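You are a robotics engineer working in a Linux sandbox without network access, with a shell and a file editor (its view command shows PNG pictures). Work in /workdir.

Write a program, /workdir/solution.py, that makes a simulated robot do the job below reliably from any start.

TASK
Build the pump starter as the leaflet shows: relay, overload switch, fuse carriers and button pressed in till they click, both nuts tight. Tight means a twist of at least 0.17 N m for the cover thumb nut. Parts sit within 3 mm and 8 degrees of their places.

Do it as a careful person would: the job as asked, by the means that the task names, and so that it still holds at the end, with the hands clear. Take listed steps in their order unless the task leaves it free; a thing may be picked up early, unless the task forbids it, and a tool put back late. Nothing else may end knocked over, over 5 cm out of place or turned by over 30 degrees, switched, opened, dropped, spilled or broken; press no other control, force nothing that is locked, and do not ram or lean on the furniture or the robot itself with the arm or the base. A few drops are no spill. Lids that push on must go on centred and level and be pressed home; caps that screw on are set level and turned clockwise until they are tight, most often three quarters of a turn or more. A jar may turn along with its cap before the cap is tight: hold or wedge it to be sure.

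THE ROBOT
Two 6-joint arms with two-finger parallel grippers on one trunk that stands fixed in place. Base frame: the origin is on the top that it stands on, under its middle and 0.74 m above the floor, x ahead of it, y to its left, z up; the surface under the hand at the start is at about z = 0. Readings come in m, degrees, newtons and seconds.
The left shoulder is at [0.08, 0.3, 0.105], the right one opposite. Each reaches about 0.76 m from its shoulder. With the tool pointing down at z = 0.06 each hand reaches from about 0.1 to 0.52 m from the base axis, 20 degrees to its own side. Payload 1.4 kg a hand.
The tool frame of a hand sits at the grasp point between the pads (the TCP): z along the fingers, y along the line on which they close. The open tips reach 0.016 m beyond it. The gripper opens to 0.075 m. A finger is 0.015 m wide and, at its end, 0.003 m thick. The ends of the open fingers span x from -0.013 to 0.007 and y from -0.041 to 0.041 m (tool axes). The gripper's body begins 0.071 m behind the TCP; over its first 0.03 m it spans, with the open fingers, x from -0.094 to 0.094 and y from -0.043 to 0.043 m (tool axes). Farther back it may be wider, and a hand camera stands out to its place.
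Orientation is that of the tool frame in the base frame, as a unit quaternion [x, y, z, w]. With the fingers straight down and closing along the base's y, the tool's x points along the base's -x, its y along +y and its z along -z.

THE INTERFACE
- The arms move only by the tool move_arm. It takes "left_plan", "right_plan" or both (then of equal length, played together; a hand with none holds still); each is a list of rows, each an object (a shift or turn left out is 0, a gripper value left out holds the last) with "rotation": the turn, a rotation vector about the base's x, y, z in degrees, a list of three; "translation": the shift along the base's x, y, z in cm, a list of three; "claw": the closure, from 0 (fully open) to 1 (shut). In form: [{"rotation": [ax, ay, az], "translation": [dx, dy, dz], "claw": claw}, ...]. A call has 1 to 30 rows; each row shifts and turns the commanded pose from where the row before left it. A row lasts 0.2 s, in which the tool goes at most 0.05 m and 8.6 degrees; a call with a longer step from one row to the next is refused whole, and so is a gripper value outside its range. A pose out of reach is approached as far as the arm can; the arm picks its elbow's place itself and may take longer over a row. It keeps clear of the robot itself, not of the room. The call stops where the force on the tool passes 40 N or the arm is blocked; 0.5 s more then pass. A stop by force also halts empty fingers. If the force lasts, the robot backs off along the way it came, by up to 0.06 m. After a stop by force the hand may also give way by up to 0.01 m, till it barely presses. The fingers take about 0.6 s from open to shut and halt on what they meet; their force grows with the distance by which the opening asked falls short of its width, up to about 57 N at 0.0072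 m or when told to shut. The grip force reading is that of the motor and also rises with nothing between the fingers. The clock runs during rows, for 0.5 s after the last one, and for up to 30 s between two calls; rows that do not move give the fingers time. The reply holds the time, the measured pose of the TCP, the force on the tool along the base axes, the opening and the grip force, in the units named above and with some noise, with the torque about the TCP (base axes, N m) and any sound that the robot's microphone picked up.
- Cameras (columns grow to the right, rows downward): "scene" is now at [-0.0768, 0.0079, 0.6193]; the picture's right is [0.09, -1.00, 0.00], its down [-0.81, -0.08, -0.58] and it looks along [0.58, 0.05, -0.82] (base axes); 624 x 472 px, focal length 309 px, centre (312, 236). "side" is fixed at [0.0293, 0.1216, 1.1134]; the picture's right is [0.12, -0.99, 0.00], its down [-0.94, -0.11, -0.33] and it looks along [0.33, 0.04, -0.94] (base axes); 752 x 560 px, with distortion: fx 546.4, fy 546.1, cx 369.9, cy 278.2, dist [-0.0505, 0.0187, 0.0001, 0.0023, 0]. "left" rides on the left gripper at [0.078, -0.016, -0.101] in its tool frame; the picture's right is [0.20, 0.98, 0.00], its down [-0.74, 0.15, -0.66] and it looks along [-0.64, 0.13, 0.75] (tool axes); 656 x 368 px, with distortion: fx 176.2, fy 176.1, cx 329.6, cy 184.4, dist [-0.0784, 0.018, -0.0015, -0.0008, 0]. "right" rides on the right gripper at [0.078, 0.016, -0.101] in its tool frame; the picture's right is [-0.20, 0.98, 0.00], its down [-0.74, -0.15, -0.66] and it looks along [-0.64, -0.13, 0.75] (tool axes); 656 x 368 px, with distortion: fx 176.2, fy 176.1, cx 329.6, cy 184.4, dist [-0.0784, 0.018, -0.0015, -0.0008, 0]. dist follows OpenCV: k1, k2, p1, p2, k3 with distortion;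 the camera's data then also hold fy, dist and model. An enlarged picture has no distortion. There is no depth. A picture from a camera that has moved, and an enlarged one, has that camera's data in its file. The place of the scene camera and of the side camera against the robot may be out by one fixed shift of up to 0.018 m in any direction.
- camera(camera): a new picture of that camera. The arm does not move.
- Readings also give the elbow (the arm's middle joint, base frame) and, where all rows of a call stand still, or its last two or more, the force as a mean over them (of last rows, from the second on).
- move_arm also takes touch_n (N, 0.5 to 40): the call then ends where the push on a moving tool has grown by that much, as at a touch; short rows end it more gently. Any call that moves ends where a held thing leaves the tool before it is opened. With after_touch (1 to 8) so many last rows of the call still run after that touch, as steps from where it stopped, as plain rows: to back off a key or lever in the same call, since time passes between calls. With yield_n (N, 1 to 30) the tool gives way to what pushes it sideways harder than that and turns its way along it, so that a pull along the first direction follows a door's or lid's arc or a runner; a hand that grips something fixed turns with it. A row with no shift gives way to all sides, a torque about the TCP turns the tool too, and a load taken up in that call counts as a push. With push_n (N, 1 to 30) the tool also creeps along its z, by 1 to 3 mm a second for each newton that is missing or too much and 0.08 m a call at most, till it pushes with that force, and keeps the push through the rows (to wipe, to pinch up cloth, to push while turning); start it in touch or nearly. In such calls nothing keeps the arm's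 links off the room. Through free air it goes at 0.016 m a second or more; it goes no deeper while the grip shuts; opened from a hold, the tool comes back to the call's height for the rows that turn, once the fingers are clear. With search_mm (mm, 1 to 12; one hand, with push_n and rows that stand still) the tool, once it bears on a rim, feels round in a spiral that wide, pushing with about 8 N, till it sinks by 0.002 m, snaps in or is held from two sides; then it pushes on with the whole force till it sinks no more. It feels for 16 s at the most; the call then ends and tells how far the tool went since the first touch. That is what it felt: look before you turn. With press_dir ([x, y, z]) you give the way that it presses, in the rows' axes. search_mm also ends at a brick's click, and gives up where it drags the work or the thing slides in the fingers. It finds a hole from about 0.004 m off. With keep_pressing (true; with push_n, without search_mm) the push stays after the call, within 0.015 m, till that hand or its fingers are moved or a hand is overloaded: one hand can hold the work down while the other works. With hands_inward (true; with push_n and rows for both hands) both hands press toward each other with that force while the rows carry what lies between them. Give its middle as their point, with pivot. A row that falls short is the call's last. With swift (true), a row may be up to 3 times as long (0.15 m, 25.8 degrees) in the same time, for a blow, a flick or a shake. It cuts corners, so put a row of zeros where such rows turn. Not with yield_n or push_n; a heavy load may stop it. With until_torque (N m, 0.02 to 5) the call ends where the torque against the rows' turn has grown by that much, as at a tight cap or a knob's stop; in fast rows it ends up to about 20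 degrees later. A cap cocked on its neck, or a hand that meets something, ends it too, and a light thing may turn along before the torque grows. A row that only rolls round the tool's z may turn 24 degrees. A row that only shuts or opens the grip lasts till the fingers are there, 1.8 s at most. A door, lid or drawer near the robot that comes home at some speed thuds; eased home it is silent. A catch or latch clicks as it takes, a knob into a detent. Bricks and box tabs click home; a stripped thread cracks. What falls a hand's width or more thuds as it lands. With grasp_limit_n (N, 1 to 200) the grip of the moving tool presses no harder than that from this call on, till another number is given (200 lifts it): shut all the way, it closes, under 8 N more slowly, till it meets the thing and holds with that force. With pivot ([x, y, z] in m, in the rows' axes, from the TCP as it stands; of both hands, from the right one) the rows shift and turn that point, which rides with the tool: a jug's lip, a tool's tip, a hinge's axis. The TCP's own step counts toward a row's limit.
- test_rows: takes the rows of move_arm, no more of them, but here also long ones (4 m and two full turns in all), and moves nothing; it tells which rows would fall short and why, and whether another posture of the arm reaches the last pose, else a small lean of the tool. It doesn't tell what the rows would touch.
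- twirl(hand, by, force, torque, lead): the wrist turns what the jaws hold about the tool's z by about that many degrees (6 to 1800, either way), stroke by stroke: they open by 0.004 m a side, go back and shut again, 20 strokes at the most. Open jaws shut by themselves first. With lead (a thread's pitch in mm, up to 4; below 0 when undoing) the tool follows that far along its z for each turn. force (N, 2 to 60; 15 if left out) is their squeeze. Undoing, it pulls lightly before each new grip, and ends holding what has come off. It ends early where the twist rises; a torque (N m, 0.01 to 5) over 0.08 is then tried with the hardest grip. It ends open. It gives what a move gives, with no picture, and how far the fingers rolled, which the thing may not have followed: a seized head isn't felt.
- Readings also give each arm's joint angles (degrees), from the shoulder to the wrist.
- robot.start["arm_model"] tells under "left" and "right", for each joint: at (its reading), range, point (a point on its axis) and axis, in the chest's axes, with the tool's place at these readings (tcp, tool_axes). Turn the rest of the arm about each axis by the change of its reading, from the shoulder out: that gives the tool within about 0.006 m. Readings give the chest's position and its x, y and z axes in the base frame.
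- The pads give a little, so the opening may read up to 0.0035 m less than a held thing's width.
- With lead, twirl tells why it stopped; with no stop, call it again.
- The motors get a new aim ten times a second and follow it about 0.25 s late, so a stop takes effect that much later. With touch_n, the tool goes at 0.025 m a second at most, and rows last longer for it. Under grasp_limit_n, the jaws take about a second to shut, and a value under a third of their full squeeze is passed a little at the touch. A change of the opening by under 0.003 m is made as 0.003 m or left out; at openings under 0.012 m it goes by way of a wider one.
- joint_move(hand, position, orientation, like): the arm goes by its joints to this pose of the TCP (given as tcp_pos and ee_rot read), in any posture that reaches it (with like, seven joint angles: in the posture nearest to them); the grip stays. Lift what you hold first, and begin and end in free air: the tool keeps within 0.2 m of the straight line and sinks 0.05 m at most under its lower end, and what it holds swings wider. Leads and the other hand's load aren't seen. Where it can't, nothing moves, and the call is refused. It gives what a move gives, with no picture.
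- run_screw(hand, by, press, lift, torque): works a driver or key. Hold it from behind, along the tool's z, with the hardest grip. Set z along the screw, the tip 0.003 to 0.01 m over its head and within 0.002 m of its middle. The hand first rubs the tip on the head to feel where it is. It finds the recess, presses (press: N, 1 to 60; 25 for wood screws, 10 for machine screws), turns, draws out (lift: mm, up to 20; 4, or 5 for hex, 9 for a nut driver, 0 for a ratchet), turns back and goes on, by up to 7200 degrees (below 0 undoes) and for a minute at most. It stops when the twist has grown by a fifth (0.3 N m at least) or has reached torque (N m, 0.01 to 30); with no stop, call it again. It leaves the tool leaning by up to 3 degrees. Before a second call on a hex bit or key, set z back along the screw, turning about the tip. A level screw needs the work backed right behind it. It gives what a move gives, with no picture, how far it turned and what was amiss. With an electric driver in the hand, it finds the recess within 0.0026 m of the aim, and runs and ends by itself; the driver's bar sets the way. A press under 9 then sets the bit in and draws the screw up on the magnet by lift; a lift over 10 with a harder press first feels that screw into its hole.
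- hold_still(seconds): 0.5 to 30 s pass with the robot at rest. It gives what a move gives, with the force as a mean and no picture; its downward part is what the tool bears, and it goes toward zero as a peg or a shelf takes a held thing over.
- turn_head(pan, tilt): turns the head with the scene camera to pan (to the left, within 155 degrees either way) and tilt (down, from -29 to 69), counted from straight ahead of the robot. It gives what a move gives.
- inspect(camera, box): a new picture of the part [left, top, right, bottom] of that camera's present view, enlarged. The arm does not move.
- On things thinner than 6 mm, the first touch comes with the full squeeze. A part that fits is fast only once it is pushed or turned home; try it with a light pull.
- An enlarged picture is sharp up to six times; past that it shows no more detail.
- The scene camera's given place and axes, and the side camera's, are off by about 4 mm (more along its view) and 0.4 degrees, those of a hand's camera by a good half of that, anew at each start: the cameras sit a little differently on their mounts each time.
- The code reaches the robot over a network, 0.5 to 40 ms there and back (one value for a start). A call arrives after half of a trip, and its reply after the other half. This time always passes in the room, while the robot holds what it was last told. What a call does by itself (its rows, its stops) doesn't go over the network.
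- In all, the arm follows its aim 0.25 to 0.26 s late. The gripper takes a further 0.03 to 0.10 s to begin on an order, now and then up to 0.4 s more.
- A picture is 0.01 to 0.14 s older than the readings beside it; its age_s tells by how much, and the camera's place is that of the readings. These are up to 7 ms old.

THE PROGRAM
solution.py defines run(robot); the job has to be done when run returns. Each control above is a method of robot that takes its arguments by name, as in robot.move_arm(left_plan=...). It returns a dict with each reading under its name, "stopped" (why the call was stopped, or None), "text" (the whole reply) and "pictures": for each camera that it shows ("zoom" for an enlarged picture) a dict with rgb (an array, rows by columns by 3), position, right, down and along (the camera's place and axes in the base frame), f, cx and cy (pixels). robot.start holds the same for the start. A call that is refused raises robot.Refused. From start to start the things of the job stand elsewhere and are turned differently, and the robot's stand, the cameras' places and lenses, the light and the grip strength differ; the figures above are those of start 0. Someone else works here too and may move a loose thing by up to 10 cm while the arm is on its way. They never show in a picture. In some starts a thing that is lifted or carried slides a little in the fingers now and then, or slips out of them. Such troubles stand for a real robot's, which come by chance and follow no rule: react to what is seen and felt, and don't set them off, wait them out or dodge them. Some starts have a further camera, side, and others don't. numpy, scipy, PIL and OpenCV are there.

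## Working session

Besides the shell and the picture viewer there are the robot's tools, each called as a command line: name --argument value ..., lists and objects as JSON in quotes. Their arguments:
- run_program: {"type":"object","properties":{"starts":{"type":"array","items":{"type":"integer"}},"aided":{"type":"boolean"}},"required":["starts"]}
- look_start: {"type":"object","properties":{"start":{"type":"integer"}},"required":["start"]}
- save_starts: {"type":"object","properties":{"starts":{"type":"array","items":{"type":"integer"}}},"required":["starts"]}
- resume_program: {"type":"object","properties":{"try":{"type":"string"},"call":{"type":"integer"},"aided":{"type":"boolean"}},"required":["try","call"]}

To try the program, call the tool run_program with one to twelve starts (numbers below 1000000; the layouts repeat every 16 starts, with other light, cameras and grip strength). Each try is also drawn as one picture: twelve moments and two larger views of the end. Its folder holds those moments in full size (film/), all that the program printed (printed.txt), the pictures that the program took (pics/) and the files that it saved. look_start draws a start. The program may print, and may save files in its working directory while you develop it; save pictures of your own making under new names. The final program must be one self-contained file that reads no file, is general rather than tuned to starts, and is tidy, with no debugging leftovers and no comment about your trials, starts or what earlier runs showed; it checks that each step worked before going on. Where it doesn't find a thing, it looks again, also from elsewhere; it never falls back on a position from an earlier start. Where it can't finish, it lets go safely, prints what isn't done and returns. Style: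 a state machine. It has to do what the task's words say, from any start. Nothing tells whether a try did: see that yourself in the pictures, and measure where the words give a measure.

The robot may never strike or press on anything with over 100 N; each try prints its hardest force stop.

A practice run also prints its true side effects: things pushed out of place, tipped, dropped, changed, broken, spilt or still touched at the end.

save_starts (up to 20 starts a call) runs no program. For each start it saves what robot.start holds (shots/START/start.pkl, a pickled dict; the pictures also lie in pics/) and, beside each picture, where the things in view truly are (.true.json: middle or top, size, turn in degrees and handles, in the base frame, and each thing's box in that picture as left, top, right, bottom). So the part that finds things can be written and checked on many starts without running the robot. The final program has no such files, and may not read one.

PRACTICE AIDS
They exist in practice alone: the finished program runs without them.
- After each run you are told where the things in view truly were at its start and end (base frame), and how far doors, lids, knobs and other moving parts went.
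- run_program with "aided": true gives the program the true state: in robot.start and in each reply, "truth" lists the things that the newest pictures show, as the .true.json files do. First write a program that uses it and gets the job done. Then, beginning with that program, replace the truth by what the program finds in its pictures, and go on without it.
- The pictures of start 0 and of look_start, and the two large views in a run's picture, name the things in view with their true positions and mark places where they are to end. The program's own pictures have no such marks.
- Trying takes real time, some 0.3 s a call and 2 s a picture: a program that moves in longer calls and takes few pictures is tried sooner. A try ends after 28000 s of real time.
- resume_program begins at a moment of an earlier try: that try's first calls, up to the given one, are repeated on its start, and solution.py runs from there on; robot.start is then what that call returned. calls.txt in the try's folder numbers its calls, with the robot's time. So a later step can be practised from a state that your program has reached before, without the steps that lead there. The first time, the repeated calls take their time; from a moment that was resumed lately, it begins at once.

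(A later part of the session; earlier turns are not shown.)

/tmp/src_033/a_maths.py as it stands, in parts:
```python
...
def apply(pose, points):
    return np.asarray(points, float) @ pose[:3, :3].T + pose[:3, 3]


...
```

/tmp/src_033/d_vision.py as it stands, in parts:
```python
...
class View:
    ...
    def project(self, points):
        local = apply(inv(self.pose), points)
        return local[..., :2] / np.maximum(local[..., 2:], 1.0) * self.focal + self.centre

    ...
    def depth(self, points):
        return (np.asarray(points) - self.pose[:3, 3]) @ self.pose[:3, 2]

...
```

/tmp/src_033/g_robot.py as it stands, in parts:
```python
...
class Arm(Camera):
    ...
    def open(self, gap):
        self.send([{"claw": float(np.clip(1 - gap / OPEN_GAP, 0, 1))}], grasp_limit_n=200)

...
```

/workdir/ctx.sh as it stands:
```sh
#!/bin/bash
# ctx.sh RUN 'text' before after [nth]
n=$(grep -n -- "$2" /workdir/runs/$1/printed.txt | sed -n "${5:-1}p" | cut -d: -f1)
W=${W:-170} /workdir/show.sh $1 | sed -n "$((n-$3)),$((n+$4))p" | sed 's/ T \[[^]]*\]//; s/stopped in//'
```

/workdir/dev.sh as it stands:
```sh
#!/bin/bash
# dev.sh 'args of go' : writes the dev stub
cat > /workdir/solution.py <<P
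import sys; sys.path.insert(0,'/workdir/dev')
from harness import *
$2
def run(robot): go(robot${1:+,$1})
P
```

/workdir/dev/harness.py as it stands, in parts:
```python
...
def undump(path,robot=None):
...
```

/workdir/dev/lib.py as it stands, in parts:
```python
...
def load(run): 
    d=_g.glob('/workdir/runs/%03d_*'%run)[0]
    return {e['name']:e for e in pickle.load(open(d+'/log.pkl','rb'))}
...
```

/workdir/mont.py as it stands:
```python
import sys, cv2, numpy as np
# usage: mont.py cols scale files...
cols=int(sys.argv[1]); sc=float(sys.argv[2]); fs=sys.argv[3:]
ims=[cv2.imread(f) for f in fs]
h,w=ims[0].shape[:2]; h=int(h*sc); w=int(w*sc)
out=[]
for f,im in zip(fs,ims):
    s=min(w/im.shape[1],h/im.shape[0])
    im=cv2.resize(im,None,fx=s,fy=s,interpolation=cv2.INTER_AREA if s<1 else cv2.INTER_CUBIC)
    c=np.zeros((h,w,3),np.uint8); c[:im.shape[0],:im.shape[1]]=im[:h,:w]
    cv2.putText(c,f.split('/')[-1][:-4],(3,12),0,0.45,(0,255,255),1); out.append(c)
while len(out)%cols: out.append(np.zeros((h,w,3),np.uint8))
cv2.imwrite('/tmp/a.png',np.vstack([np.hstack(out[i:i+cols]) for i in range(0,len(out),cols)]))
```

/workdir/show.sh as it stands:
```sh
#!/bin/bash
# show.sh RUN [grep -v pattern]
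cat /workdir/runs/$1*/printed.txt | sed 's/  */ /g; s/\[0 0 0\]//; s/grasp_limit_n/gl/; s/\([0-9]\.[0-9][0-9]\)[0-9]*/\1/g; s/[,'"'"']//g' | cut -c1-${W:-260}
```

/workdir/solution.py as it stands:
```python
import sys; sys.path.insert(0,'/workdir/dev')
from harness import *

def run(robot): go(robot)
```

View /tmp/a.png

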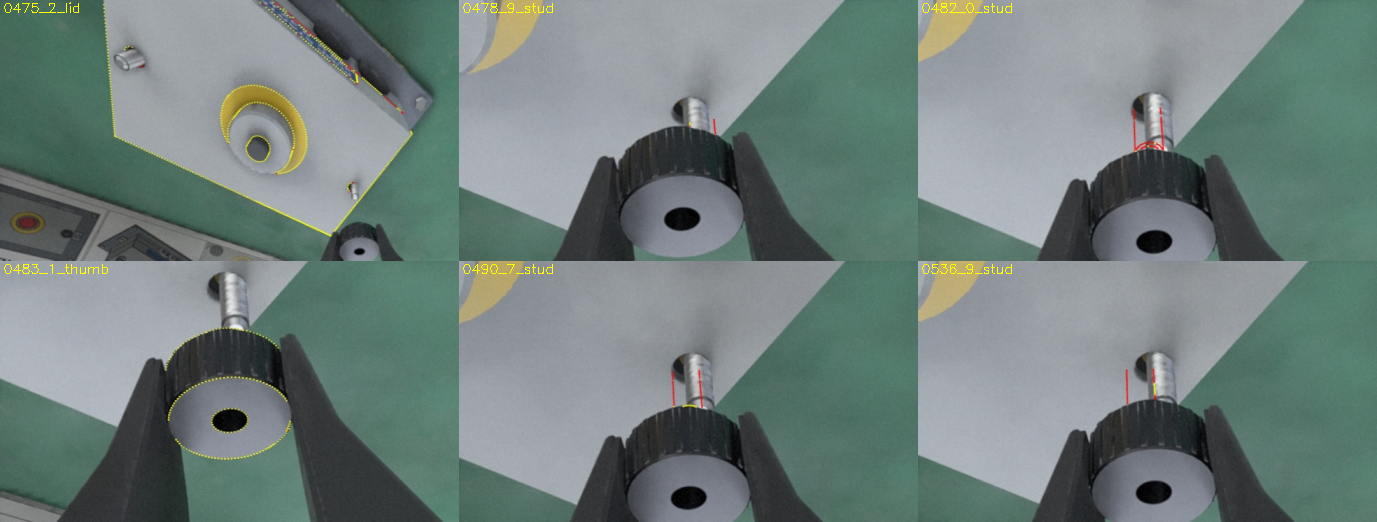

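```bash
cd /workdir; cat src/d_vision.py; grep -h stud runs/033_*/printed.txt | grep fit | awk '{print int($3*10)}' | sort -n | uniq -c
```

```text
# --------------------------------------------------------------------------------------------
# Pictures, and fitting models to them
# --------------------------------------------------------------------------------------------

MAT = np.array([75.0, 135, 108])
INDEPENDENT_EDGES = 200
OPPONENT = np.array([[0.33, 0.34, 0.33], [0.7, -0.7, 0.0], [0.4, 0.4, -0.8]], np.float32)


def tone(rgb):
    """Log brightness and two log colour ratios: edges in them don't depend on the light."""
    return np.log(np.asarray(rgb, np.float32) + 20) @ OPPONENT.T


def picture_pose(picture):
    return frame(picture["right"], picture["down"], picture["along"],
                 np.asarray(picture["position"]) * 1000)


class View:
    """A picture without distortion, and the pose that its camera is believed to have."""

    def __init__(self, picture, mat=None):
        self.rgb = np.asarray(picture["rgb"])
        self.given = self.pose = picture_pose(picture)
        self.focal = np.array([picture["f"], picture.get("fy", picture["f"])], float)
        self.centre = np.array([picture["cx"], picture["cy"]], float) - 0.5
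        self.size = np.array(self.rgb.shape[1::-1])
        if picture.get("dist") is not None:
            lens = np.r_[np.c_[np.diag(self.focal), self.centre], [Z]]
            self.rgb = cv2.undistort(self.rgb, lens, np.asarray(picture["dist"], float))
        self.colours = cv2.GaussianBlur(self.rgb.astype(np.float32), (0, 0), 0.8)
        self.tones = tone(self.colours)
        self.mat = mat_tone(self) if mat is None else mat
        self.blurred = {}

    def project(self, points):
        local = apply(inv(self.pose), points)
        return local[..., :2] / np.maximum(local[..., 2:], 1.0) * self.focal + self.centre

    def rays(self, pixels):
        """Directions through these pixels, one unit deep."""
        flat = (np.asarray(pixels, float) - self.centre) / self.focal
        return np.c_[flat, np.ones(len(flat))] @ self.pose[:3, :3].T

    def on_level(self, pixels, height):
        rays = self.rays(pixels)
        return self.pose[:3, 3] + rays * (height - self.pose[2, 3]) / np.minimum(rays[:, 2:], -0.02)

    def depth(self, points):
        return (np.asarray(points) - self.pose[:3, 3]) @ self.pose[:3, 2]

    def shows(self, pixels, margin=3):
        return ((pixels > margin) & (pixels < self.size - 1 - margin)).all(-1)

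    def among(self, scene):
        """Those of a scene's (body, pose) that may be in the picture."""
        def inside(body, pose):
            points = apply(pose, body.points)
            pixels = self.project(points)
            return self.depth(points).max() > 0 and (pixels.max(0) > 0).all() and (pixels.min(0) < self.size).all()

        return [piece for piece in scene if inside(*piece)]

    def sample(self, pixels, image=None):
        pixels = np.asarray(pixels, np.float32)
        return cv2.remap(self.tones if image is None else image, pixels[..., 0], pixels[..., 1],
                         cv2.INTER_LINEAR, borderMode=cv2.BORDER_REPLICATE)

    def render(self, pixels, scene):
        """The depth and expected colour at these pixels; scene is a list of (body, pose)."""
        rays = self.rays(pixels)
        depth = np.full(len(rays), np.inf)
        colour = np.tile(MAT, (len(rays), 1))
        for body, pose in scene:
            outline = self.project(apply(pose, body.points))
            lows = np.minimum.reduceat(outline, body.starts[:-1])
            highs = np.maximum.reduceat(outline, body.starts[:-1])
            near = np.flatnonzero(((pixels >= lows.min(0)) & (pixels <= highs.max(0))).all(1))
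            origin, local = apply(inv(pose), self.pose[:3, 3]), rays[near] @ pose[:3, :3]
            u, v = pixels[near].T
            for solid, low, high in zip(body.solids, lows, highs):
                inside = np.flatnonzero((u >= low[0]) & (u <= high[0]) & (v >= low[1]) & (v <= high[1]))
                if len(inside):
                    reach, face = solid.entry(origin, local[inside])
                    hit = reach < depth[near[inside]]
                    where = near[inside[hit]]
                    depth[where] = reach[hit]
                    up = solid.planes[face[hit], :3] @ pose[2, :3]
                    shade = 0.75 + body.relief * (np.maximum(up, -0.4)[:, None] - 0.3)
                    colour[where] = np.nan if solid.colour is None else solid.colour * shade
        return depth, colour


class Edges:
    """The edges of a body that a view should show, with the change of tone across each."""

    def __init__(self, view, body, pose, others=()):
        sight = apply(inv(pose), view.pose[:3, 3]) - body.samples
        left, right = ((face * sight).sum(1) > 0 for face in body.faces)
        creased = (body.faces[0] * body.faces[1]).sum(1) < 0.9
        points = apply(pose, body.samples)
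        pixels, depth = view.project(points), view.depth(points)
        index = np.flatnonzero(((left != right) | (left & creased)) & view.shows(pixels) & (depth > 20))
        points, pixels, depth = points[index], pixels[index], depth[index]
        along = view.project(points + 0.1 * body.tangents[index] @ pose[:3, :3].T) - pixels
        across = np.c_[-along[:, 1], along[:, 0]] / (norm(along, axis=1, keepdims=True) + 1e-9)
        probes = np.vstack([pixels + side * across for side in (-0.1, 0.1, -1.5, 1.5)])
        reach, colour = view.render(probes, [(body, pose), *others])
        reach, tones = reach.reshape(4, -1), tone(colour).reshape(4, -1, 3)
        change = tones[3] - tones[2]
        contrast = norm(np.nan_to_num(change), axis=1)
        seen = (reach[:2] > depth - 0.2 - depth / view.focal[0]).any(0)
        keep = seen & (contrast > 0.16) & (np.nan_to_num((tones[1] - tones[0]) * change).sum(1) > 0.01)
        self.view, self.index = view, index[keep]
        self.points, self.pixels, self.across = points[keep], pixels[keep], across[keep]
        self.change, self.contrast = change[keep] / contrast[keep, None], contrast[keep]

    def __len__(self):
        return len(self.index)

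    def profiles(self, reach):
        """How well the picture matches each edge, for each whole-pixel offset across it.

        Where the hue changes, it doesn't matter which side is the lighter one.
        """
        steps = np.arange(-reach - 1, reach + 2)[None, :, None]
        line = self.pixels[:, None] + steps * self.across[:, None]
        along = (self.across[:, ::-1] * (1.5, -1.5))[:, None]
        colours = sum(self.view.sample(line + side * along, self.view.colours) for side in (-1, 0, 1)) / 3
        change = (colours[:, 2:] - colours[:, :-2]) / (colours.mean(1, keepdims=True) + 20) @ OPPONENT.T
        light, hue = change[..., 0], (change[..., 1:] * self.change[:, None, 1:]).sum(2)
        vivid = norm(self.change[:, 1:], axis=1, keepdims=True)
        lighter_or_darker = np.clip(0.6 * np.abs(light) * vivid, 0, 1.2 * np.maximum(hue, 0))
        return np.where((vivid > 0.5) & (vivid * self.contrast[:, None] > 0.14),
                        (hue + lighter_or_darker) / np.maximum(vivid, 0.5), hue + light * self.change[:, :1])

    def candidates(self, reach):
        """The offsets of the peaks across each edge, and how much each is like the edge."""
        match = self.profiles(reach + 1)
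        before, here, after = match[:, :-2], match[:, 1:-1], match[:, 2:]
        peak = (here > before) & (here >= after) & (here > 0.03)
        fine = 0.5 * (before - after) / np.minimum(before - 2 * here + after, -1e-6)
        likeness = np.where(peak, here / (0.25 * self.contrast[:, None] + 0.03), 0)
        likeness = np.minimum(likeness, 2.0) ** 2
        best = np.argsort(-likeness, axis=1)[:, :6]
        offsets = np.arange(-reach, reach + 1) + np.clip(fine, -0.5, 0.5)
        return np.take_along_axis(offsets, best, 1), np.take_along_axis(likeness, best, 1)

    def slopes(self, twists):
        """Pixels of movement across each edge for one unit of each twist."""
        moved = [self.points + 0.01 * (np.cross(t[:3], self.points) + t[3:]) for t in twists]
        return np.column_stack([((self.view.project(m) - self.pixels) * self.across).sum(1) * 100
                                for m in moved])


def assign(offsets, likeness, expected, blur):
    """Softly pairs each edge with the peaks near where it is expected: offset and certainty."""
    odds = likeness * np.exp(-0.5 * ((offsets - expected[:, None]) / blur) ** 2)
    total = odds.sum(1)
    return (odds * offsets).sum(1) / (total + 1e-9), total / (total + 0.15)


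class Fit:
    """Where a body was found: its pose, the share of its edges that match, and their number."""

    def __init__(self, pose, score=0.0, count=0):
        self.pose, self.score, self.count = pose, score, count


def fit(views, body, pose, twists, others=(), reaches=(16, 6, 3), attached=()):
    """Moves a body along the twists until its edges lie on those of the pictures.

    others stay where they are and only hide or back the body; attached (body, pose in the
    body's frame) do the same but move with it. reaches are the search widths in pixels.
    """
    twists = np.array(twists)
    amounts, result = np.zeros(len(twists)), Fit(pose)
    for reach in reaches:
        now = screw(amounts @ twists) @ pose
        scene = [*others, *((part, now @ place) for part, place in attached)]
        edges = [e for e in (Edges(view, body, now, scene) for view in views) if len(e)]
        if sum(map(len, edges)) < 12:
            return Fit(pose)
        offsets, likeness = map(np.vstack, zip(*(e.candidates(reach) for e in edges)))
        slopes = np.vstack([e.slopes(twists) for e in edges])
        step = np.zeros(len(twists))
        for blur in np.geomspace(0.6 * reach, max(0.8, 0.12 * reach), 10):
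            target, certainty = assign(offsets, likeness, slopes @ step, blur)
            weights = certainty / (2 * blur ** 2) * min(1, INDEPENDENT_EDGES / len(offsets))
            information = slopes.T @ (weights[:, None] * slopes)
            step = np.linalg.solve(information + np.eye(len(twists)),
                                   slopes.T @ (weights * target) - amounts)
        amounts = amounts + step
        score = assign(offsets, likeness, slopes @ step, 0.8)[1].mean()
        result = Fit(screw(amounts @ twists) @ pose, score, len(offsets))
    return result


def slide(view, body, pose, reach, others=()):
    """The shift in pixels, up to reach, at which the picture best matches the body's edges."""
    edges = Edges(view, body, pose, others)
    if len(edges) < 12:
        return np.zeros(2), 0.0
    stride = max(1, round(reach / 14))
    if stride not in view.blurred:
        view.blurred[stride] = cv2.GaussianBlur(view.tones, (0, 0), 0.6 * stride)
    tones = view.blurred[stride]
    some = slice(None, None, max(1, len(edges) // 350))
    grid = np.arange(-reach, reach + 1, stride)
    shifts = np.array(list(itertools.product(grid, grid)))
    middle = edges.pixels[some, None] + shifts
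    span = edges.across[some, None] * (0.6 * stride + 0.6)
    change = view.sample(middle + span, tones) - view.sample(middle - span, tones)
    match = (change * edges.change[some, None]).sum(2) / (0.4 * edges.contrast[some, None] + 0.03)
    scores = np.clip(match, -0.5, 1).mean(0)
    return shifts[scores.argmax()].astype(float), float(scores.max())


def swing(view, point, pixels):
    """The turn about the camera that moves a point by so many pixels in the picture."""
    before = point - view.pose[:3, 3]
    after = view.rays([view.project(point) + pixels])[0]
    axis = np.cross(before, after)
    about = shift(*view.pose[:3, 3])
    return about @ turn(axis / (norm(axis) + 1e-12) * angle_between(before, after)) @ inv(about)


     12 0
      7 1
     13 2
     11 3
      6 4
      6 5
     11 6
     17 7
      4 8
```

```bash
cd /workdir/dev; cat > t13.py <<'E'
from harness import *
ims=[]
for s in (16,18,19,20,21,22,23,24,25,26,27,28):
    fs=sorted(glob.glob('/workdir/runs/033_start%d/fits/*stud.pkl'%s))
    for f in (fs[1],fs[-1]):
        d=undump(f); v=d['view']; u=v.project(apply(d['start'],[(0,0,1)]))[0]; k=v.focal[0]/v.depth(d['start'][:3,3])
        M=np.array([[8/k,0,80-u[0]*8/k],[0,8/k,100-u[1]*8/k]]); ims.append(cv2.warpAffine(v.rgb[...,::-1],M,(160,200),flags=cv2.INTER_CUBIC))
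cv2.imwrite('/tmp/a.png',np.vstack([np.hstack(ims[i:i+8]) for i in range(0,24,8)])); print(k, v.rgb.shape)
E
python t13.py
```

```text
7.229556517763125 (373, 656, 3)
```

View /tmp/a.png

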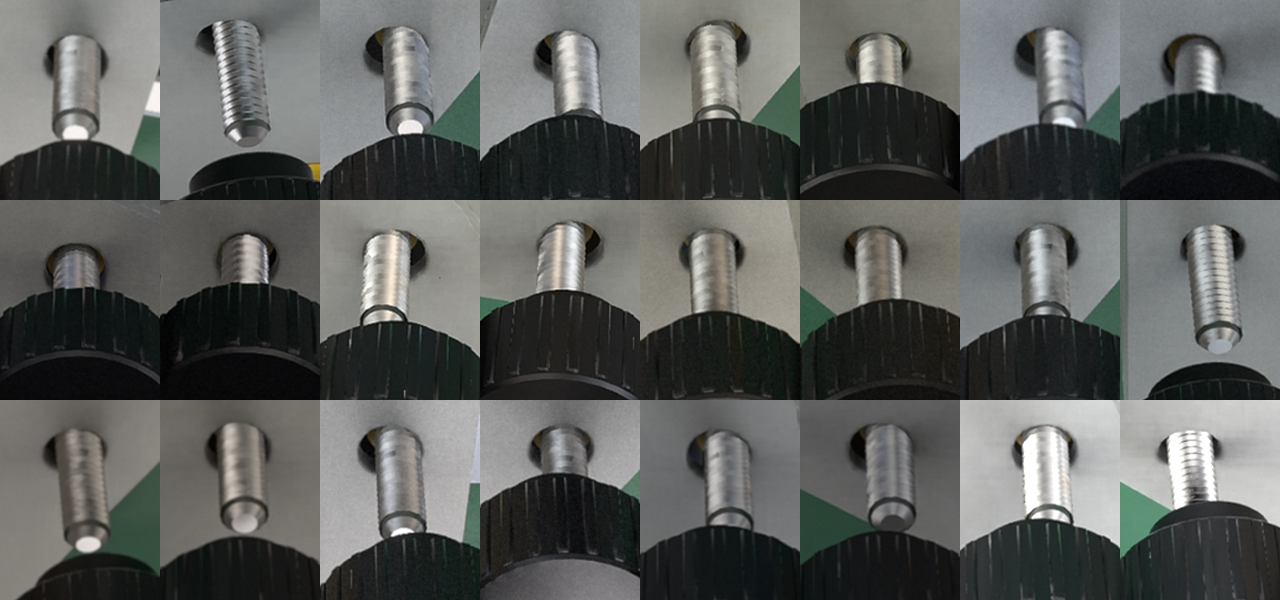

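```bash
cd /workdir; ./ctx.sh 033_start24 'THREAD thumb' 22 3 2 | grep -v 'fit.*thumb' | cut -c1-150; ./ctx.sh 033_start16 'THREAD thumb' 22 3 2 | grep -v 'fit.*thumb' | cut -c1-150; ./ctx.sh 033_start26 'THREAD thumb' 14 8 8 | grep -v 'fit.*thumb' | cut -c1-150; grep -n "def refit" -A28 src/f_search.py
```

```text
[649] 1872s CHOOSE thumb nut 
[649] 1873s PRESENT thumb nut right cost 8 final True tilt 24
 #650 r n16 [97.2 -6.2 98.1] -> t1120 [ 364.9 -175.1 151.1] F [-1.4 -0.8 -0.3] g22.8/40 
 fit 0651_6_lid 0.92 [-0.75 0.42 1.65 0.09 0.17 -0.44] 554
 #653 r n2 [-12.9 -6.3 -19.1] -> t1121 [ 354. -180.4 133.9] F [3.3 2.9 3.3] g22.8/40 
 fit 0654_9_stud 0.77 [-1. -0.12 -0. 0. 0. 0. ] 220
 #655 r n1 [10.6 2.9 -4.7] -> t1122 [ 361.9 -179. 128.6] F [-6.5 -3.7 -4.5] g22.8/41 
 #656 r n2 [-0.6 0.8 -8.2] -> t1123 [ 363.4 -178.1 124. ] F [0.7 -0.1 1.6] g22.8/41 
[656] 1895s AIM thumb nut [ 0.74 0.2 23.72 0.2 -0.15 0.02]
 fit 0657_0_stud 0.20 [-0.23 -0.53 0. 0. 0. 0. ] 215
[658] 1897s INSERT thumb nut 
 #659 r n3 [-0.9 0.5 -3.8] -> t1124 [ 363.2 -177.3 119.7] F [0.9 0.3 1.5] g22.8/40 
 #660 r n2 [-1.2 -2.3 0.1] -> t1125 [ 361.1 -178.9 116.9] F [-1.7 -1.8 -1.7] g22.8/40 
 #661 r n5 [3.1 1.7 5.5] -> t1127 [ 363.7 -177.9 121.2] F [4.1 0.3 2.4] g22.8/41 
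 #662 r n3 [-2.2 -1.1 -3.1] -> t1128 [ 362.6 -179.2 119.1] F [4.6 2.8 2.3] g22.8/41 
 #663 r n10 [ -0.2 1.3 -11.1] -> t1130 [ 363.5 -177.3 114.3] F [1.4 1.3 3.9] g22.8/40 
 #664 r n6 [-0.2 0.1 -9. ] -> t1132 [ 366.4 -177. 105.5] F [-1.4 -0.1 0.8] g22.8/40 
[664] 1911s THREAD thumb nut [ 4.33 0.68 5.18 0.21 -1.21 0.13]
 #665 r n2 [-0.3 1. 2.6] -> t1133 [ 365.9 -176. 105.8] F [-3.0 -1.3 -2.0] g22.8/40 
 #666 r n1  [0.56] {gl: 200} -> t1134 [ 365.6 -176.9 104.9] F [2.04 1.01 1.59] g32.7/0 
[666] 1913s TIGHTEN thumb nut [0. 0. 6.]
 #907 r n1  [1.0] {gl: 45.0} -> t1449 [395.7 41.9 24.8] F [1.83 1.44 0.67] g22.5/45 
 #908 r n4 [-1.3 1.3 35.2] -> t1450 [396.1 41.3 54.9] F [9.3 7.0 0.7] g22.5/45 
[909] 2642s CHOOSE thumb nut 
[909] 2642s PRESENT thumb nut right cost 8 final True tilt 33
 #910 r n14 [-128.7 -0.1 104.9] -> t1456 [266.9 41.7 161.4] F [4.0 6.1 3.3] g22.5/45 
 fit 0911_6_lid 0.93 [ 0.16 -1.86 2.04 -0.16 -0.1 -0.02] 437
 #913 r n2 [ -4.1 -8.9 -19.8] -> t1457 [262.9 33.1 142. ] F [2.1 4.9 2.1] g22.5/45 
 fit 0914_9_stud 0.67 [ 0.44 -3.26 0. 0. 0. -0. ] 214
 #915 r n1 [ 4.8 6.8 -4.7] -> t1458 [264.5 38.4 138.3] F [-2.2 -1.6 -0.7] g22.5/45 
 #916 r n1 [ 2.5 -0.7 -0.9] -> t1459 [267.2 38.7 138.1] F [-4.2 -7.6 -4.9] g22.5/45 
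 #917 r n2 [-3.3 1.8 -8.7] -> t1460 [265.4 40.3 130.1] F [-1.8 -6.8 -2.8] g22.5/45 
[917] 2662s AIM thumb nut [-0.31 -0.02 20.88 0.26 0.1 -0.08]
 fit 0918_0_stud 0.19 [-0.44 -0.12 0. 0. 0. -0. ] 199
[919] 2665s INSERT thumb nut 
 #920 r n10 [ 2.6 -1.9 -11.1] -> t1463 [268.1 41.2 122.5] F [-0.6 1.4 2.3] g22.5/45 
 #921 r n6 [-2.5 1.6 -9.1] -> t1465 [268.2 42.9 114.9] F [3.2 3.8 3.8] g22.5/45 
[921] 2671s THREAD thumb nut [-3.24 2.1 5.76 0.63 0.46 0.34]
 #922 r n1 [-0.9 0.3 1. ] -> t1466 [268.7 42.7 114.5] F [0.1 0.1 0.2] g22.5/45 
 #923 r n1  [0.56] {gl: 200} -> t1467 [267.2 42.1 113.1] F [0.89 1.8 1.21] g32.5/0 
[923] 2674s TIGHTEN thumb nut [0. 0. 6.]
 #621 r n4 [ 0.1 -0.2 -6.5] -> t964 [360.1 -50.8 110.1] F [1.1 1.4 10.6] g22.3/45 
 #622 r n4 [-0.5 0.7 -6. ] -> t965 [360.1 -50.7 109.8] F [-0.8 1.1 10.0] g22.3/45 
[622] 1730s RETRY thumb nut [ 1.17 0.04 11.92 1.1 -2.48 -0.07]
 #623 r n6 [ 1.2 -1.3 20.9] -> t967 [360.7 -50.8 111. ] F [-5.2 -2.7 0.8] g22.3/44 
[623] 1732s AIM thumb nut [ 1.56 -0.4 12.68 0.4 -0.85 -0.02]
 fit 0624_2_stud 0.27 [-0.09 -0.51 0. 0. 0. -0. ] 38
[625] 1735s INSERT thumb nut 
 #626 r n4 [1. 0.9 5.3] -> t969 [361.7 -50.4 111.8] F [-3.7 -1.4 -1.3] g22.3/44 
 #627 r n5 [-0.4 1.3 7.3] -> t970 [361.6 -51.1 115.3] F [2.0 2.3 -1.7] g22.3/44 
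 #628 r n3 [1.3 1.9 2.4] -> t971 [362.6 -49.4 116.9] F [1.6 0.3 -0.5] g22.3/44 
 #629 r n9 [ -2.1 -0.6 -10.3] -> t974 [361.5 -49.8 111.6] F [2.2 0.8 2.7] g22.3/44 
 #630 r n6 [-0.1 0.2 -9. ] -> t976 [361.5 -49.8 110.8] F [0.6 0.6 4.3] g22.3/44 
[630] 1747s THREAD thumb nut [ 2.66 0.1 12.53 0.58 -1.28 0.28]
 #631 r n4 [-0.1 -0. -6.6] -> t977 [361.2 -49.5 110.3] F [3.4 2.5 10.8] g22.3/45 
 #632 r n4 [-0. -0.2 -6. ] -> t978 [361.7 -49.5 110. ] F [1.6 1.4 12.3] g22.3/45 
[632] 1751s RETRY thumb nut [ 3.14 0.38 12.07 1.02 -2.38 0.29]
 #633 r n6 [ 0.2 0.3 20.8] -> t980 [360.2 -50.3 112.7] F [-3.9 -3.6 -1.3] g22.3/44 
[633] 1753s AIM thumb nut [ 1.3 -0.14 14.35 0.25 -0.65 0.34]
 fit 0634_5_stud 0.61 [-0.09 -0.22 0. 0. 0. -0. ] 41
139:def refit(view, part, pose, twists, others, reach=4.0):
140-    """The merit and pose of a part that is within reach of a pose."""
141-    kind, scale = part.kind, view.focal[0] / view.depth(pose[:3, 3])
142-    found = fit([view], kind.outline, pose, twists, others, [int(scale * size) + 3 for size in (reach, reach / 3, 0)])
143-    if kind.marked and judge(view, kind, found, others) > 0.45:
144-        pose = oriented(part, view, found.pose, others)
145-        if pose is not found.pose:
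146-            found = fit([view], kind.outline, pose, twists, others, (4, 3))
147-    return judge(view, kind, found, others), found.pose
148-
149-
150-def recognise(view, kind, spot, others, rests):
151-    """The best way for a thing of this kind to lie near the spot: merit and pose."""
152-    scale = view.focal[0] / view.depth(spot)
153-    reach, guesses = int(scale * (10 + kind.radius / 5)), []
154-    for rest in rests:
155-        upright = abs(rest[2, 2]) > 0.9
156-        count = 1 if kind.round and upright else 36 if kind is HOUSING or not upright else 18
157-        for yaw in 10 * np.arange(count):
158-            pose = shift(*spot[:2]) @ rz(yaw) @ rest
159-            pixels, score = slide(view, kind.body, pose, reach, others)
160-            pose[:3, 3] = view.on_level([view.project(pose[:3, 3]) + pixels], pose[2, 3])[0]
161-            guesses.append((score, pose))
162-    best = 0.0, None
163-    for _, pose in sorted(guesses, key=lambda guess: -guess[0])[:5]:
164-        found = fit([view], kind.body, pose, on_mat(pose), others, (int(3 + scale * kind.radius / 9), 5, 3))
165-        for option in [found] + ([fit([view], kind.body, found.pose @ rx(180), on_mat(pose), others, (4, 3))]
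166-                                 if kind.marked else []):
167-            merit = judge(view, kind, option, others)
```

```bash
cd /workdir; grep -nE 'THREAD|RETRY|TIGHTEN|Setback|CHOOSE|RECOVER' runs/033_start26/printed.txt | awk -F'[][]' '$2>630 && $2<930' | cut -c1-100 | uniq -f3 | head -30; ls runs/033_start26/fits | grep jpg | awk -F_ '$1>725 && $1<790' | tr '\n' ' '
```

```text
827:[632] 1751s RETRY thumb nut [ 3.14  0.38 12.07  1.02 -2.38  0.29]
838:[639] 1764s THREAD thumb nut [-3.12  0.45 10.77  0.13 -0.06 -0.07]
841:[641] 1766s TIGHTEN thumb nut [ 0. -0.  6.]
848:[646] 1776s RECOVER thumb nut 
888:[681] 1858s THREAD thumb nut [-2.06  2.38 12.56  1.39 -0.12  0.04]
891:[683] 1862s RETRY thumb nut [-2.03  2.61 12.22  2.39 -0.28  0.05]
903:[691] 1879s THREAD thumb nut [ 2.31 -1.22 12.67  0.32 -0.04  0.11]
906:[693] 1883s RETRY thumb nut [ 2.01 -1.04 12.47  1.47 -0.27  0.17]
909:[694] 1885s RECOVER thumb nut 
929:[713] 1927s THREAD thumb nut [-0.32 -0.82 12.45  1.   -0.65 -0.17]
932:[715] 1931s RETRY thumb nut [-0.21 -0.52 11.92  2.03 -1.45 -0.14]
943:[722] 1946s THREAD thumb nut [ 0.09 -0.03 12.47  0.8  -0.76 -0.02]
946:[724] 1951s RETRY thumb nut [ 0.06  0.14 11.77  1.96 -1.63  0.01]
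959:[733] 1972s THREAD thumb nut [ 0.16  1.51 12.38  1.33 -0.96  0.13]
962:[735] 1975s TIGHTEN thumb nut [0. 0. 6.]
969:[741] 1993s TIGHTEN thumb nut [-0.47  2.85  5.53]
975:[746] 2009s TIGHTEN thumb nut [-0.47  2.85  5.06]
982:[752] 2026s TIGHTEN thumb nut [-0.47  2.85  4.59]
990:[759] 2048s TIGHTEN thumb nut [0.44 2.31 4.11]
996:[764] 2068s TIGHTEN thumb nut [0.44 2.31 3.64]
1003:[770] 2088s TIGHTEN thumb nut [0.44 2.31 3.17]
1010:[776] 2107s TIGHTEN thumb nut [0.19 2.67 2.7 ]
1016:[781] 2126s TIGHTEN thumb nut [0.19 2.67 2.22]
1025:[789] 2149s TIGHTEN thumb nut [0.19 2.67 1.75]
1033:[796] 2172s TIGHTEN thumb nut [0.24 2.04 1.28]
1039:[801] 2193s TIGHTEN thumb nut [0.24 2.04 0.81]
1049:[810] 2223s TIGHTEN thumb nut [0.24 2.04 0.34]
1058:[818] 2259s TIGHTEN thumb nut [0.08 2.7  0.  ]
1071:[827] 2273s CHOOSE thumb nut 
0726_6_stud.jpg 0727_7_thumb.jpg 0727_8_thumb.jpg 0737_9_thumb.jpg 0754_0_thumb.jpg 0772_1_thumb.jpg 
```

```bash
cd /workdir; sed -n 828,856p runs/033_start26/printed.txt | sed 's/ T \[[^]]*\]//' | cut -c1-170; ls runs/033_start26/fits | grep jpg | awk -F_ '$1>630 && $1<660' | tr '\n' ' '; ls runs/033_start26/pics | wc -l; python mont.py 3 0.7 $(ls runs/033_start26/fits/06[34]*.jpg | awk -F'[/_]' '$5>=634' | awk -F'[/_]' '!s[$5]++' | head -3) runs/033_start26/fits/056*stud.jpg runs/033_start26/fits/055*stud.jpg
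```

```text
 #633 r n6 [ 0.2  0.3 20.8]   -> t980 [360.2 -50.3 112.7] F [-3.9, -3.6, -1.3] g22.3/44  
[633] 1753s AIM thumb nut [ 1.3  -0.14 14.35  0.25 -0.65  0.34]
      fit 0634_5_stud 0.61 [-0.09 -0.22  0.    0.    0.   -0.  ] 41
      fit 0635_6_thumb 0.75 [ 0.1  -0.34  0.13 -0.03 -0.2   0.03] 
      fit 0635_7_thumb 0.75 [-0.12 -0.34 -0.09 -0.03 -0.08  0.03] 
[635] 1756s INSERT thumb nut 
 #636 r n4 [-3.5 -0.1  4.7]   -> t982 [359.5 -50.6 114.7] F [4.6, 4.9, 1.9] g22.3/44  
 #637 r n4 [-3.9 -1.2  2.8]   -> t983 [355.1 -50.1 114.9] F [1.7, 1.7, 1.0] g22.3/44  
 #638 r n4 [ 3.5 -2.1  4. ]   -> t985 [357.3 -52.4 118.6] F [-3.0, -1.2, -1.9] g22.3/43  
 #639 r n11 [ -2.4   2.8 -12.1]   -> t987 [355.5 -50.5 109.4] F [2.4, 2.5, 1.9] g22.3/44  
[639] 1764s THREAD thumb nut [-3.12  0.45 10.77  0.13 -0.06 -0.07]
 #640 r n3 [ 0.7 -0.7 -4.8]   -> t989 [355.5 -50.2 106.6] F [1.9, 1.9, 3.4] g22.3/44  
 #641 r n1 [0 0 0] [0.5693333333333334] {'grasp_limit_n': 200} -> t990 [355.6 -50.4 106.5] F [2.46, 1.9, 2.03] g32.4/0  
[641] 1766s TIGHTEN thumb nut [ 0. -0.  6.]
 #642 r n13 [ 5.9 -6.9 -2.6]   -> t993 [363.4 -57.5 103.2] F [5.9, 5.0, 2.6] g32.4/0  
      fit 0643_8_thumb 0.02 [ 3.03 -1.01 -0.01  3.78 -0.26  0.  ] 
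 #644 r n1 [-1.  -2.9  1.4]   -> t994 [363.  -57.7 103.2] F [6.9, 4.8, 3.6] g32.4/0  
 #645 r n1 [-0.6 -1.3  1.1]   -> t994 [363.  -59.7 103.6] F [6.9, 5.8, 3.3] g32.4/0  
 #646 r n1 [0 0 0] [1.0] {'grasp_limit_n': 45.0} -> t996 [367.8 -59.8 102.9] F [2.55, 1.88, 0.78] g5.0/51  
Setback: the thumb nut isn't on its stud
[646] 1776s RECOVER thumb nut 
 #647 r n1 [0 0 0] [0.636] {'grasp_limit_n': 200} -> t997 [365.2 -59.9 103.2] F [1.73, 1.32, -0.39] g27.4/0  
 #648 r n4 [ 1.7  1.1 31.2]   -> t998 [362.2 -61.6 136.8] F [-7.1, -5.1, -5.1] g27.4/0  
[652] 1789s CHOOSE thumb nut 
[652] 1797s APPROACH thumb nut right cost 16 final True tilt 12
 #653 r n1 [0 0 0] [0.4666666666666667] {'grasp_limit_n': 200} -> t1010 [362.3 -61.7 136.8] F [-4.12, -3.07, -2.37] g40.3/0  
 #654 r n12 [ 137.9 -186.3  -63.3]   -> t1014 [ 498.4 -246.1   73.4] F [-4.4, -0.7, -1.3] g40.3/0  
      fit 0661_9_thumb 0.74 [ 0.31  0.74 -1.19  0.35 -0.45  0.49] 
[661] 1823s GRIP thumb nut 
0634_5_stud.jpg 0635_6_thumb.jpg 0635_7_thumb.jpg 0643_8_thumb.jpg 3334
```

View /tmp/a.png

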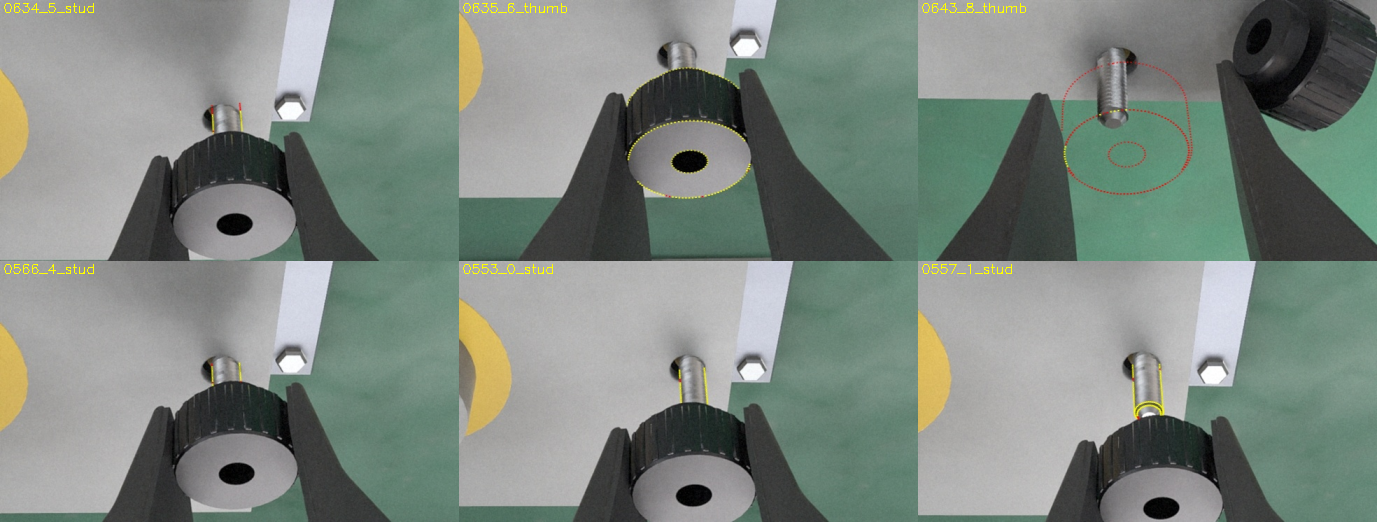

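```bash
cd /workdir; ls runs/033_start26/st | awk -F_ '$1>550 && $1<565' | tr '\n' ' '; sed -n '/^\[549\]/,/^\[562\]/p' runs/033_start26/printed.txt | grep -v 'fit.*thumb' | sed 's/ T \[[^]]*\]//' | cut -c1-140 | tail -22; python - <<'E'
import json,glob
f=sorted(glob.glob('/workdir/shots/*/pics/*scene*.true.json'))[0]
d=json.load(open(f)); print(f); 
for t in (d if isinstance(d,list) else d.get('things',d)):
    if 'nut' in str(t): print(t)
E
```

```text
0556_164.pkl 0558_165.pkl 0562_166.pkl 0564_167.pkl /workdir/shots/0/pics/000_scene.true.json
{'name': 'cover thumb nut', 'centre': [0.394, 0.038, 0.009], 'size': [0.024, 0.024, 0.017], 'yaw': -100.0, 'tilt': 0, 'foot_top_z': [0.0, 0.017], 'box': [311, 219, 321, 229]}
{'name': 'cover thumb nut', 'centre': [0.367, -0.025, 0.009], 'size': [0.024, 0.024, 0.017], 'yaw': 103.0, 'tilt': 0, 'foot_top_z': [0.0, 0.017], 'box': [336, 229, 347, 240]}
```

```bash
cd /workdir; ./dev.sh "resume=('033_start26',558),script=script" "
def script(job,spy):
    arm=job.arm; T=job.transfer.target; b=job.bench
    def tru(tag):
        v=arm.close_up(apply(T,STUD.points),14); r=spy.last
        n=[t for t in r.get('truth',[]) if 'nut' in t['name'] and t['centre'][2]>0.07]
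        cv2.imwrite('p_%s.jpg'%tag,v.rgb[...,::-1])
        return [(t['centre'],t['tilt']) for t in n]
    print('TARGET',T[:3,3],'housing',b.housing.pose[:3,3],heading(b.housing.pose[:3,0]),'toolx',(inv(T)@arm.tool)[:3,0])
    spy._r.camera(camera='scene'); r=spy._r.camera(camera='scene'); print([t for t in r['truth'] if 'hous' in t['name'] or 'cover' in t['name']])
    for k,(x,y) in enumerate([(0,0),(2,0),(4,0),(6,0),(9,0),(-2,0),(-4,0),(-6,0),(0,2),(0,4),(0,6),(0,-2),(0,-4),(0,-6)]):
        g=T@shift(x,y,0); job.line_up(shift(z=20)@g)
        arm.move(job.tool_for(g,7),1.2)
        print('PROBE',(x,y),six(inv(T)@arm.tool@arm.grip),tru(k),flush=True)
        arm.ease_off(22-job.height())
"
```

```text
(no output)
```

resume_program --try "033_start26" --call 558 --aided true

```text
start 26: the program ran to its end; ended at 986 s after 86 calls; force stops 0; side effects: sb nut is still touched; picture: runs/034_start26/film.png
truly, at the start (base frame, m): run capacitor middle [0.369, 0.087, 0.031], turned -11.0 degrees; terminal block middle [0.499, 0.011, 0.011], turned -14.0 degrees; cable grommet middle [0.123, 0.075, 0.011], turned 73.0 degrees; cable grommet middle [0.337, 0.222, 0.011], turned -135.0 degrees; starter cover middle [0.372, -0.371, 0.032], turned -98.0 degrees; start relay middle [0.498, -0.132, 0.011], turned -19.0 degrees; overload switch middle [0.377, 0.019, 0.009], turned -99.0 degrees; fuse carrier middle [0.259, 0.083, 0.007], turned 57.0 degrees; fuse carrier middle [0.354, 0.317, 0.007], turned -49.0 degrees; cover thumb nut middle [0.186, -0.076, 0.009], turned -68.0 degrees; cover thumb nut middle [0.504, -0.242, 0.009], turned 7.0 degrees; stop button middle [0.396, -0.244, 0.008], turned -165.0 degrees; leaflet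 middle [0.685, -0.186, 0.133], turned -90.0 degrees
truly, at the end (base frame, m): run capacitor middle [0.395, -0.066, 0.043], turned -69.0 degrees; terminal block middle [0.353, -0.079, 0.023], turned -90.0 degrees; cable grommet middle [0.319, -0.062, 0.028], turned 90.0 degrees; cable grommet middle [0.319, -0.096, 0.028], turned 90.0 degrees; starter cover middle [0.369, -0.111, 0.072], turned -90.0 degrees; start relay middle [0.396, -0.112, 0.031], turned -90.0 degrees; overload switch middle [0.397, -0.154, 0.032], turned -90.0 degrees; fuse carrier middle [0.347, -0.128, 0.027], turned 90.0 degrees; fuse carrier middle [0.347, -0.158, 0.027], turned 90.0 degrees; cover thumb nut middle [0.367, -0.05, 0.114], turned -53.0 degrees; cover thumb nut middle [0.504, -0.242, 0.009], turned 7.0 degrees; stop button middle [0.396, -0.244, 0.008], turned -165.0 degrees; leaflet middle [0.685, -0.186, 0.133], turned -90.0 degrees
```

```bash
cd /workdir; grep -v '^ #' runs/034_start26/printed.txt | cut -c1-420 | grep -v '^ *$'; python mont.py 5 0.42 $(for i in 0 1 2 3 4 5 6 7 8 9 10 11 12 13; do echo runs/034_start26/p_$i.jpg; done)
```

```text
TARGET [369.2  -42.37  88.3 ] housing [ 369.77 -110.91    0.  ] -90.38613350049881 toolx [-0.98 -0.   -0.21]
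[{'name': 'starter cover', 'centre': [0.369, -0.111, 0.072], 'size': [0.156, 0.106, 0.064], 'yaw': -90.0, 'tilt': 0, 'foot_top_z': [0.04, 0.104]}, {'name': 'cover thumb nut', 'centre': [0.368, -0.042, 0.112], 'size': [0.024, 0.024, 0.017], 'yaw': -51.0, 'tilt': 0, 'foot_top_z': [0.104, 0.121]}, {'name': 'cover thumb nut', 'centre': [0.504, -0.242, 0.009], 'size': [0.024, 0.024, 0.017], 'yaw': 7.0, 'tilt': 0, 'foot_to
PROBE (0, 0) [-0.14  0.59 12.97  0.22 -0.64  0.13] [([0.366, -0.043, 0.103], 1)]
PROBE (2, 0) [ 3.21 -0.26  9.23 -0.16 -0.22 -0.11] [([0.369, -0.043, 0.099], 0)]
PROBE (4, 0) [ 3.88 -1.    5.77 -0.1   0.23 -0.1 ] [([0.37, -0.043, 0.096], 0)]
PROBE (6, 0) [ 5.45  0.05 12.24  0.08 -0.01 -0.15] [([0.371, -0.041, 0.103], 0)]
PROBE (9, 0) [ 9.72  0.63 13.09  0.18 -0.4   0.06] [([0.375, -0.04, 0.104], 1)]
PROBE (-2, 0) [-1.71 -0.44 13.02  0.24 -0.76 -0.12] [([0.364, -0.043, 0.103], 1)]
PROBE (-4, 0) [-4.31  0.46 13.04  0.09 -0.22  0.28] [([0.362, -0.044, 0.103], 0)]
PROBE (-6, 0) [-6.1  -0.2   8.31 -0.02 -0.04  0.08] [([0.36, -0.045, 0.099], 0)]
PROBE (0, 2) [-0.07  2.23 12.74  0.07 -0.85  0.17] [([0.366, -0.041, 0.103], 1)]
PROBE (0, 4) [ 1.07  3.66 13.03 -0.02 -0.25 -0.02] [([0.366, -0.039, 0.104], 0)]
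PROBE (0, 6) [-0.75  5.53 12.89  0.08 -0.18 -0.02] [([0.364, -0.038, 0.103], 0)]
PROBE (0, -2) [ 0.55 -1.84 13.15  0.21 -0.4   0.02] [([0.367, -0.044, 0.103], 1)]
PROBE (0, -4) [ 0.58 -4.65 13.05  0.42 -1.02  0.01] [([0.367, -0.047, 0.103], 1)]
PROBE (0, -6) [-0.3  -6.6  13.14  0.09 -0.73 -0.13] [([0.367, -0.049, 0.103], 1)]
END 151s calls 642
```

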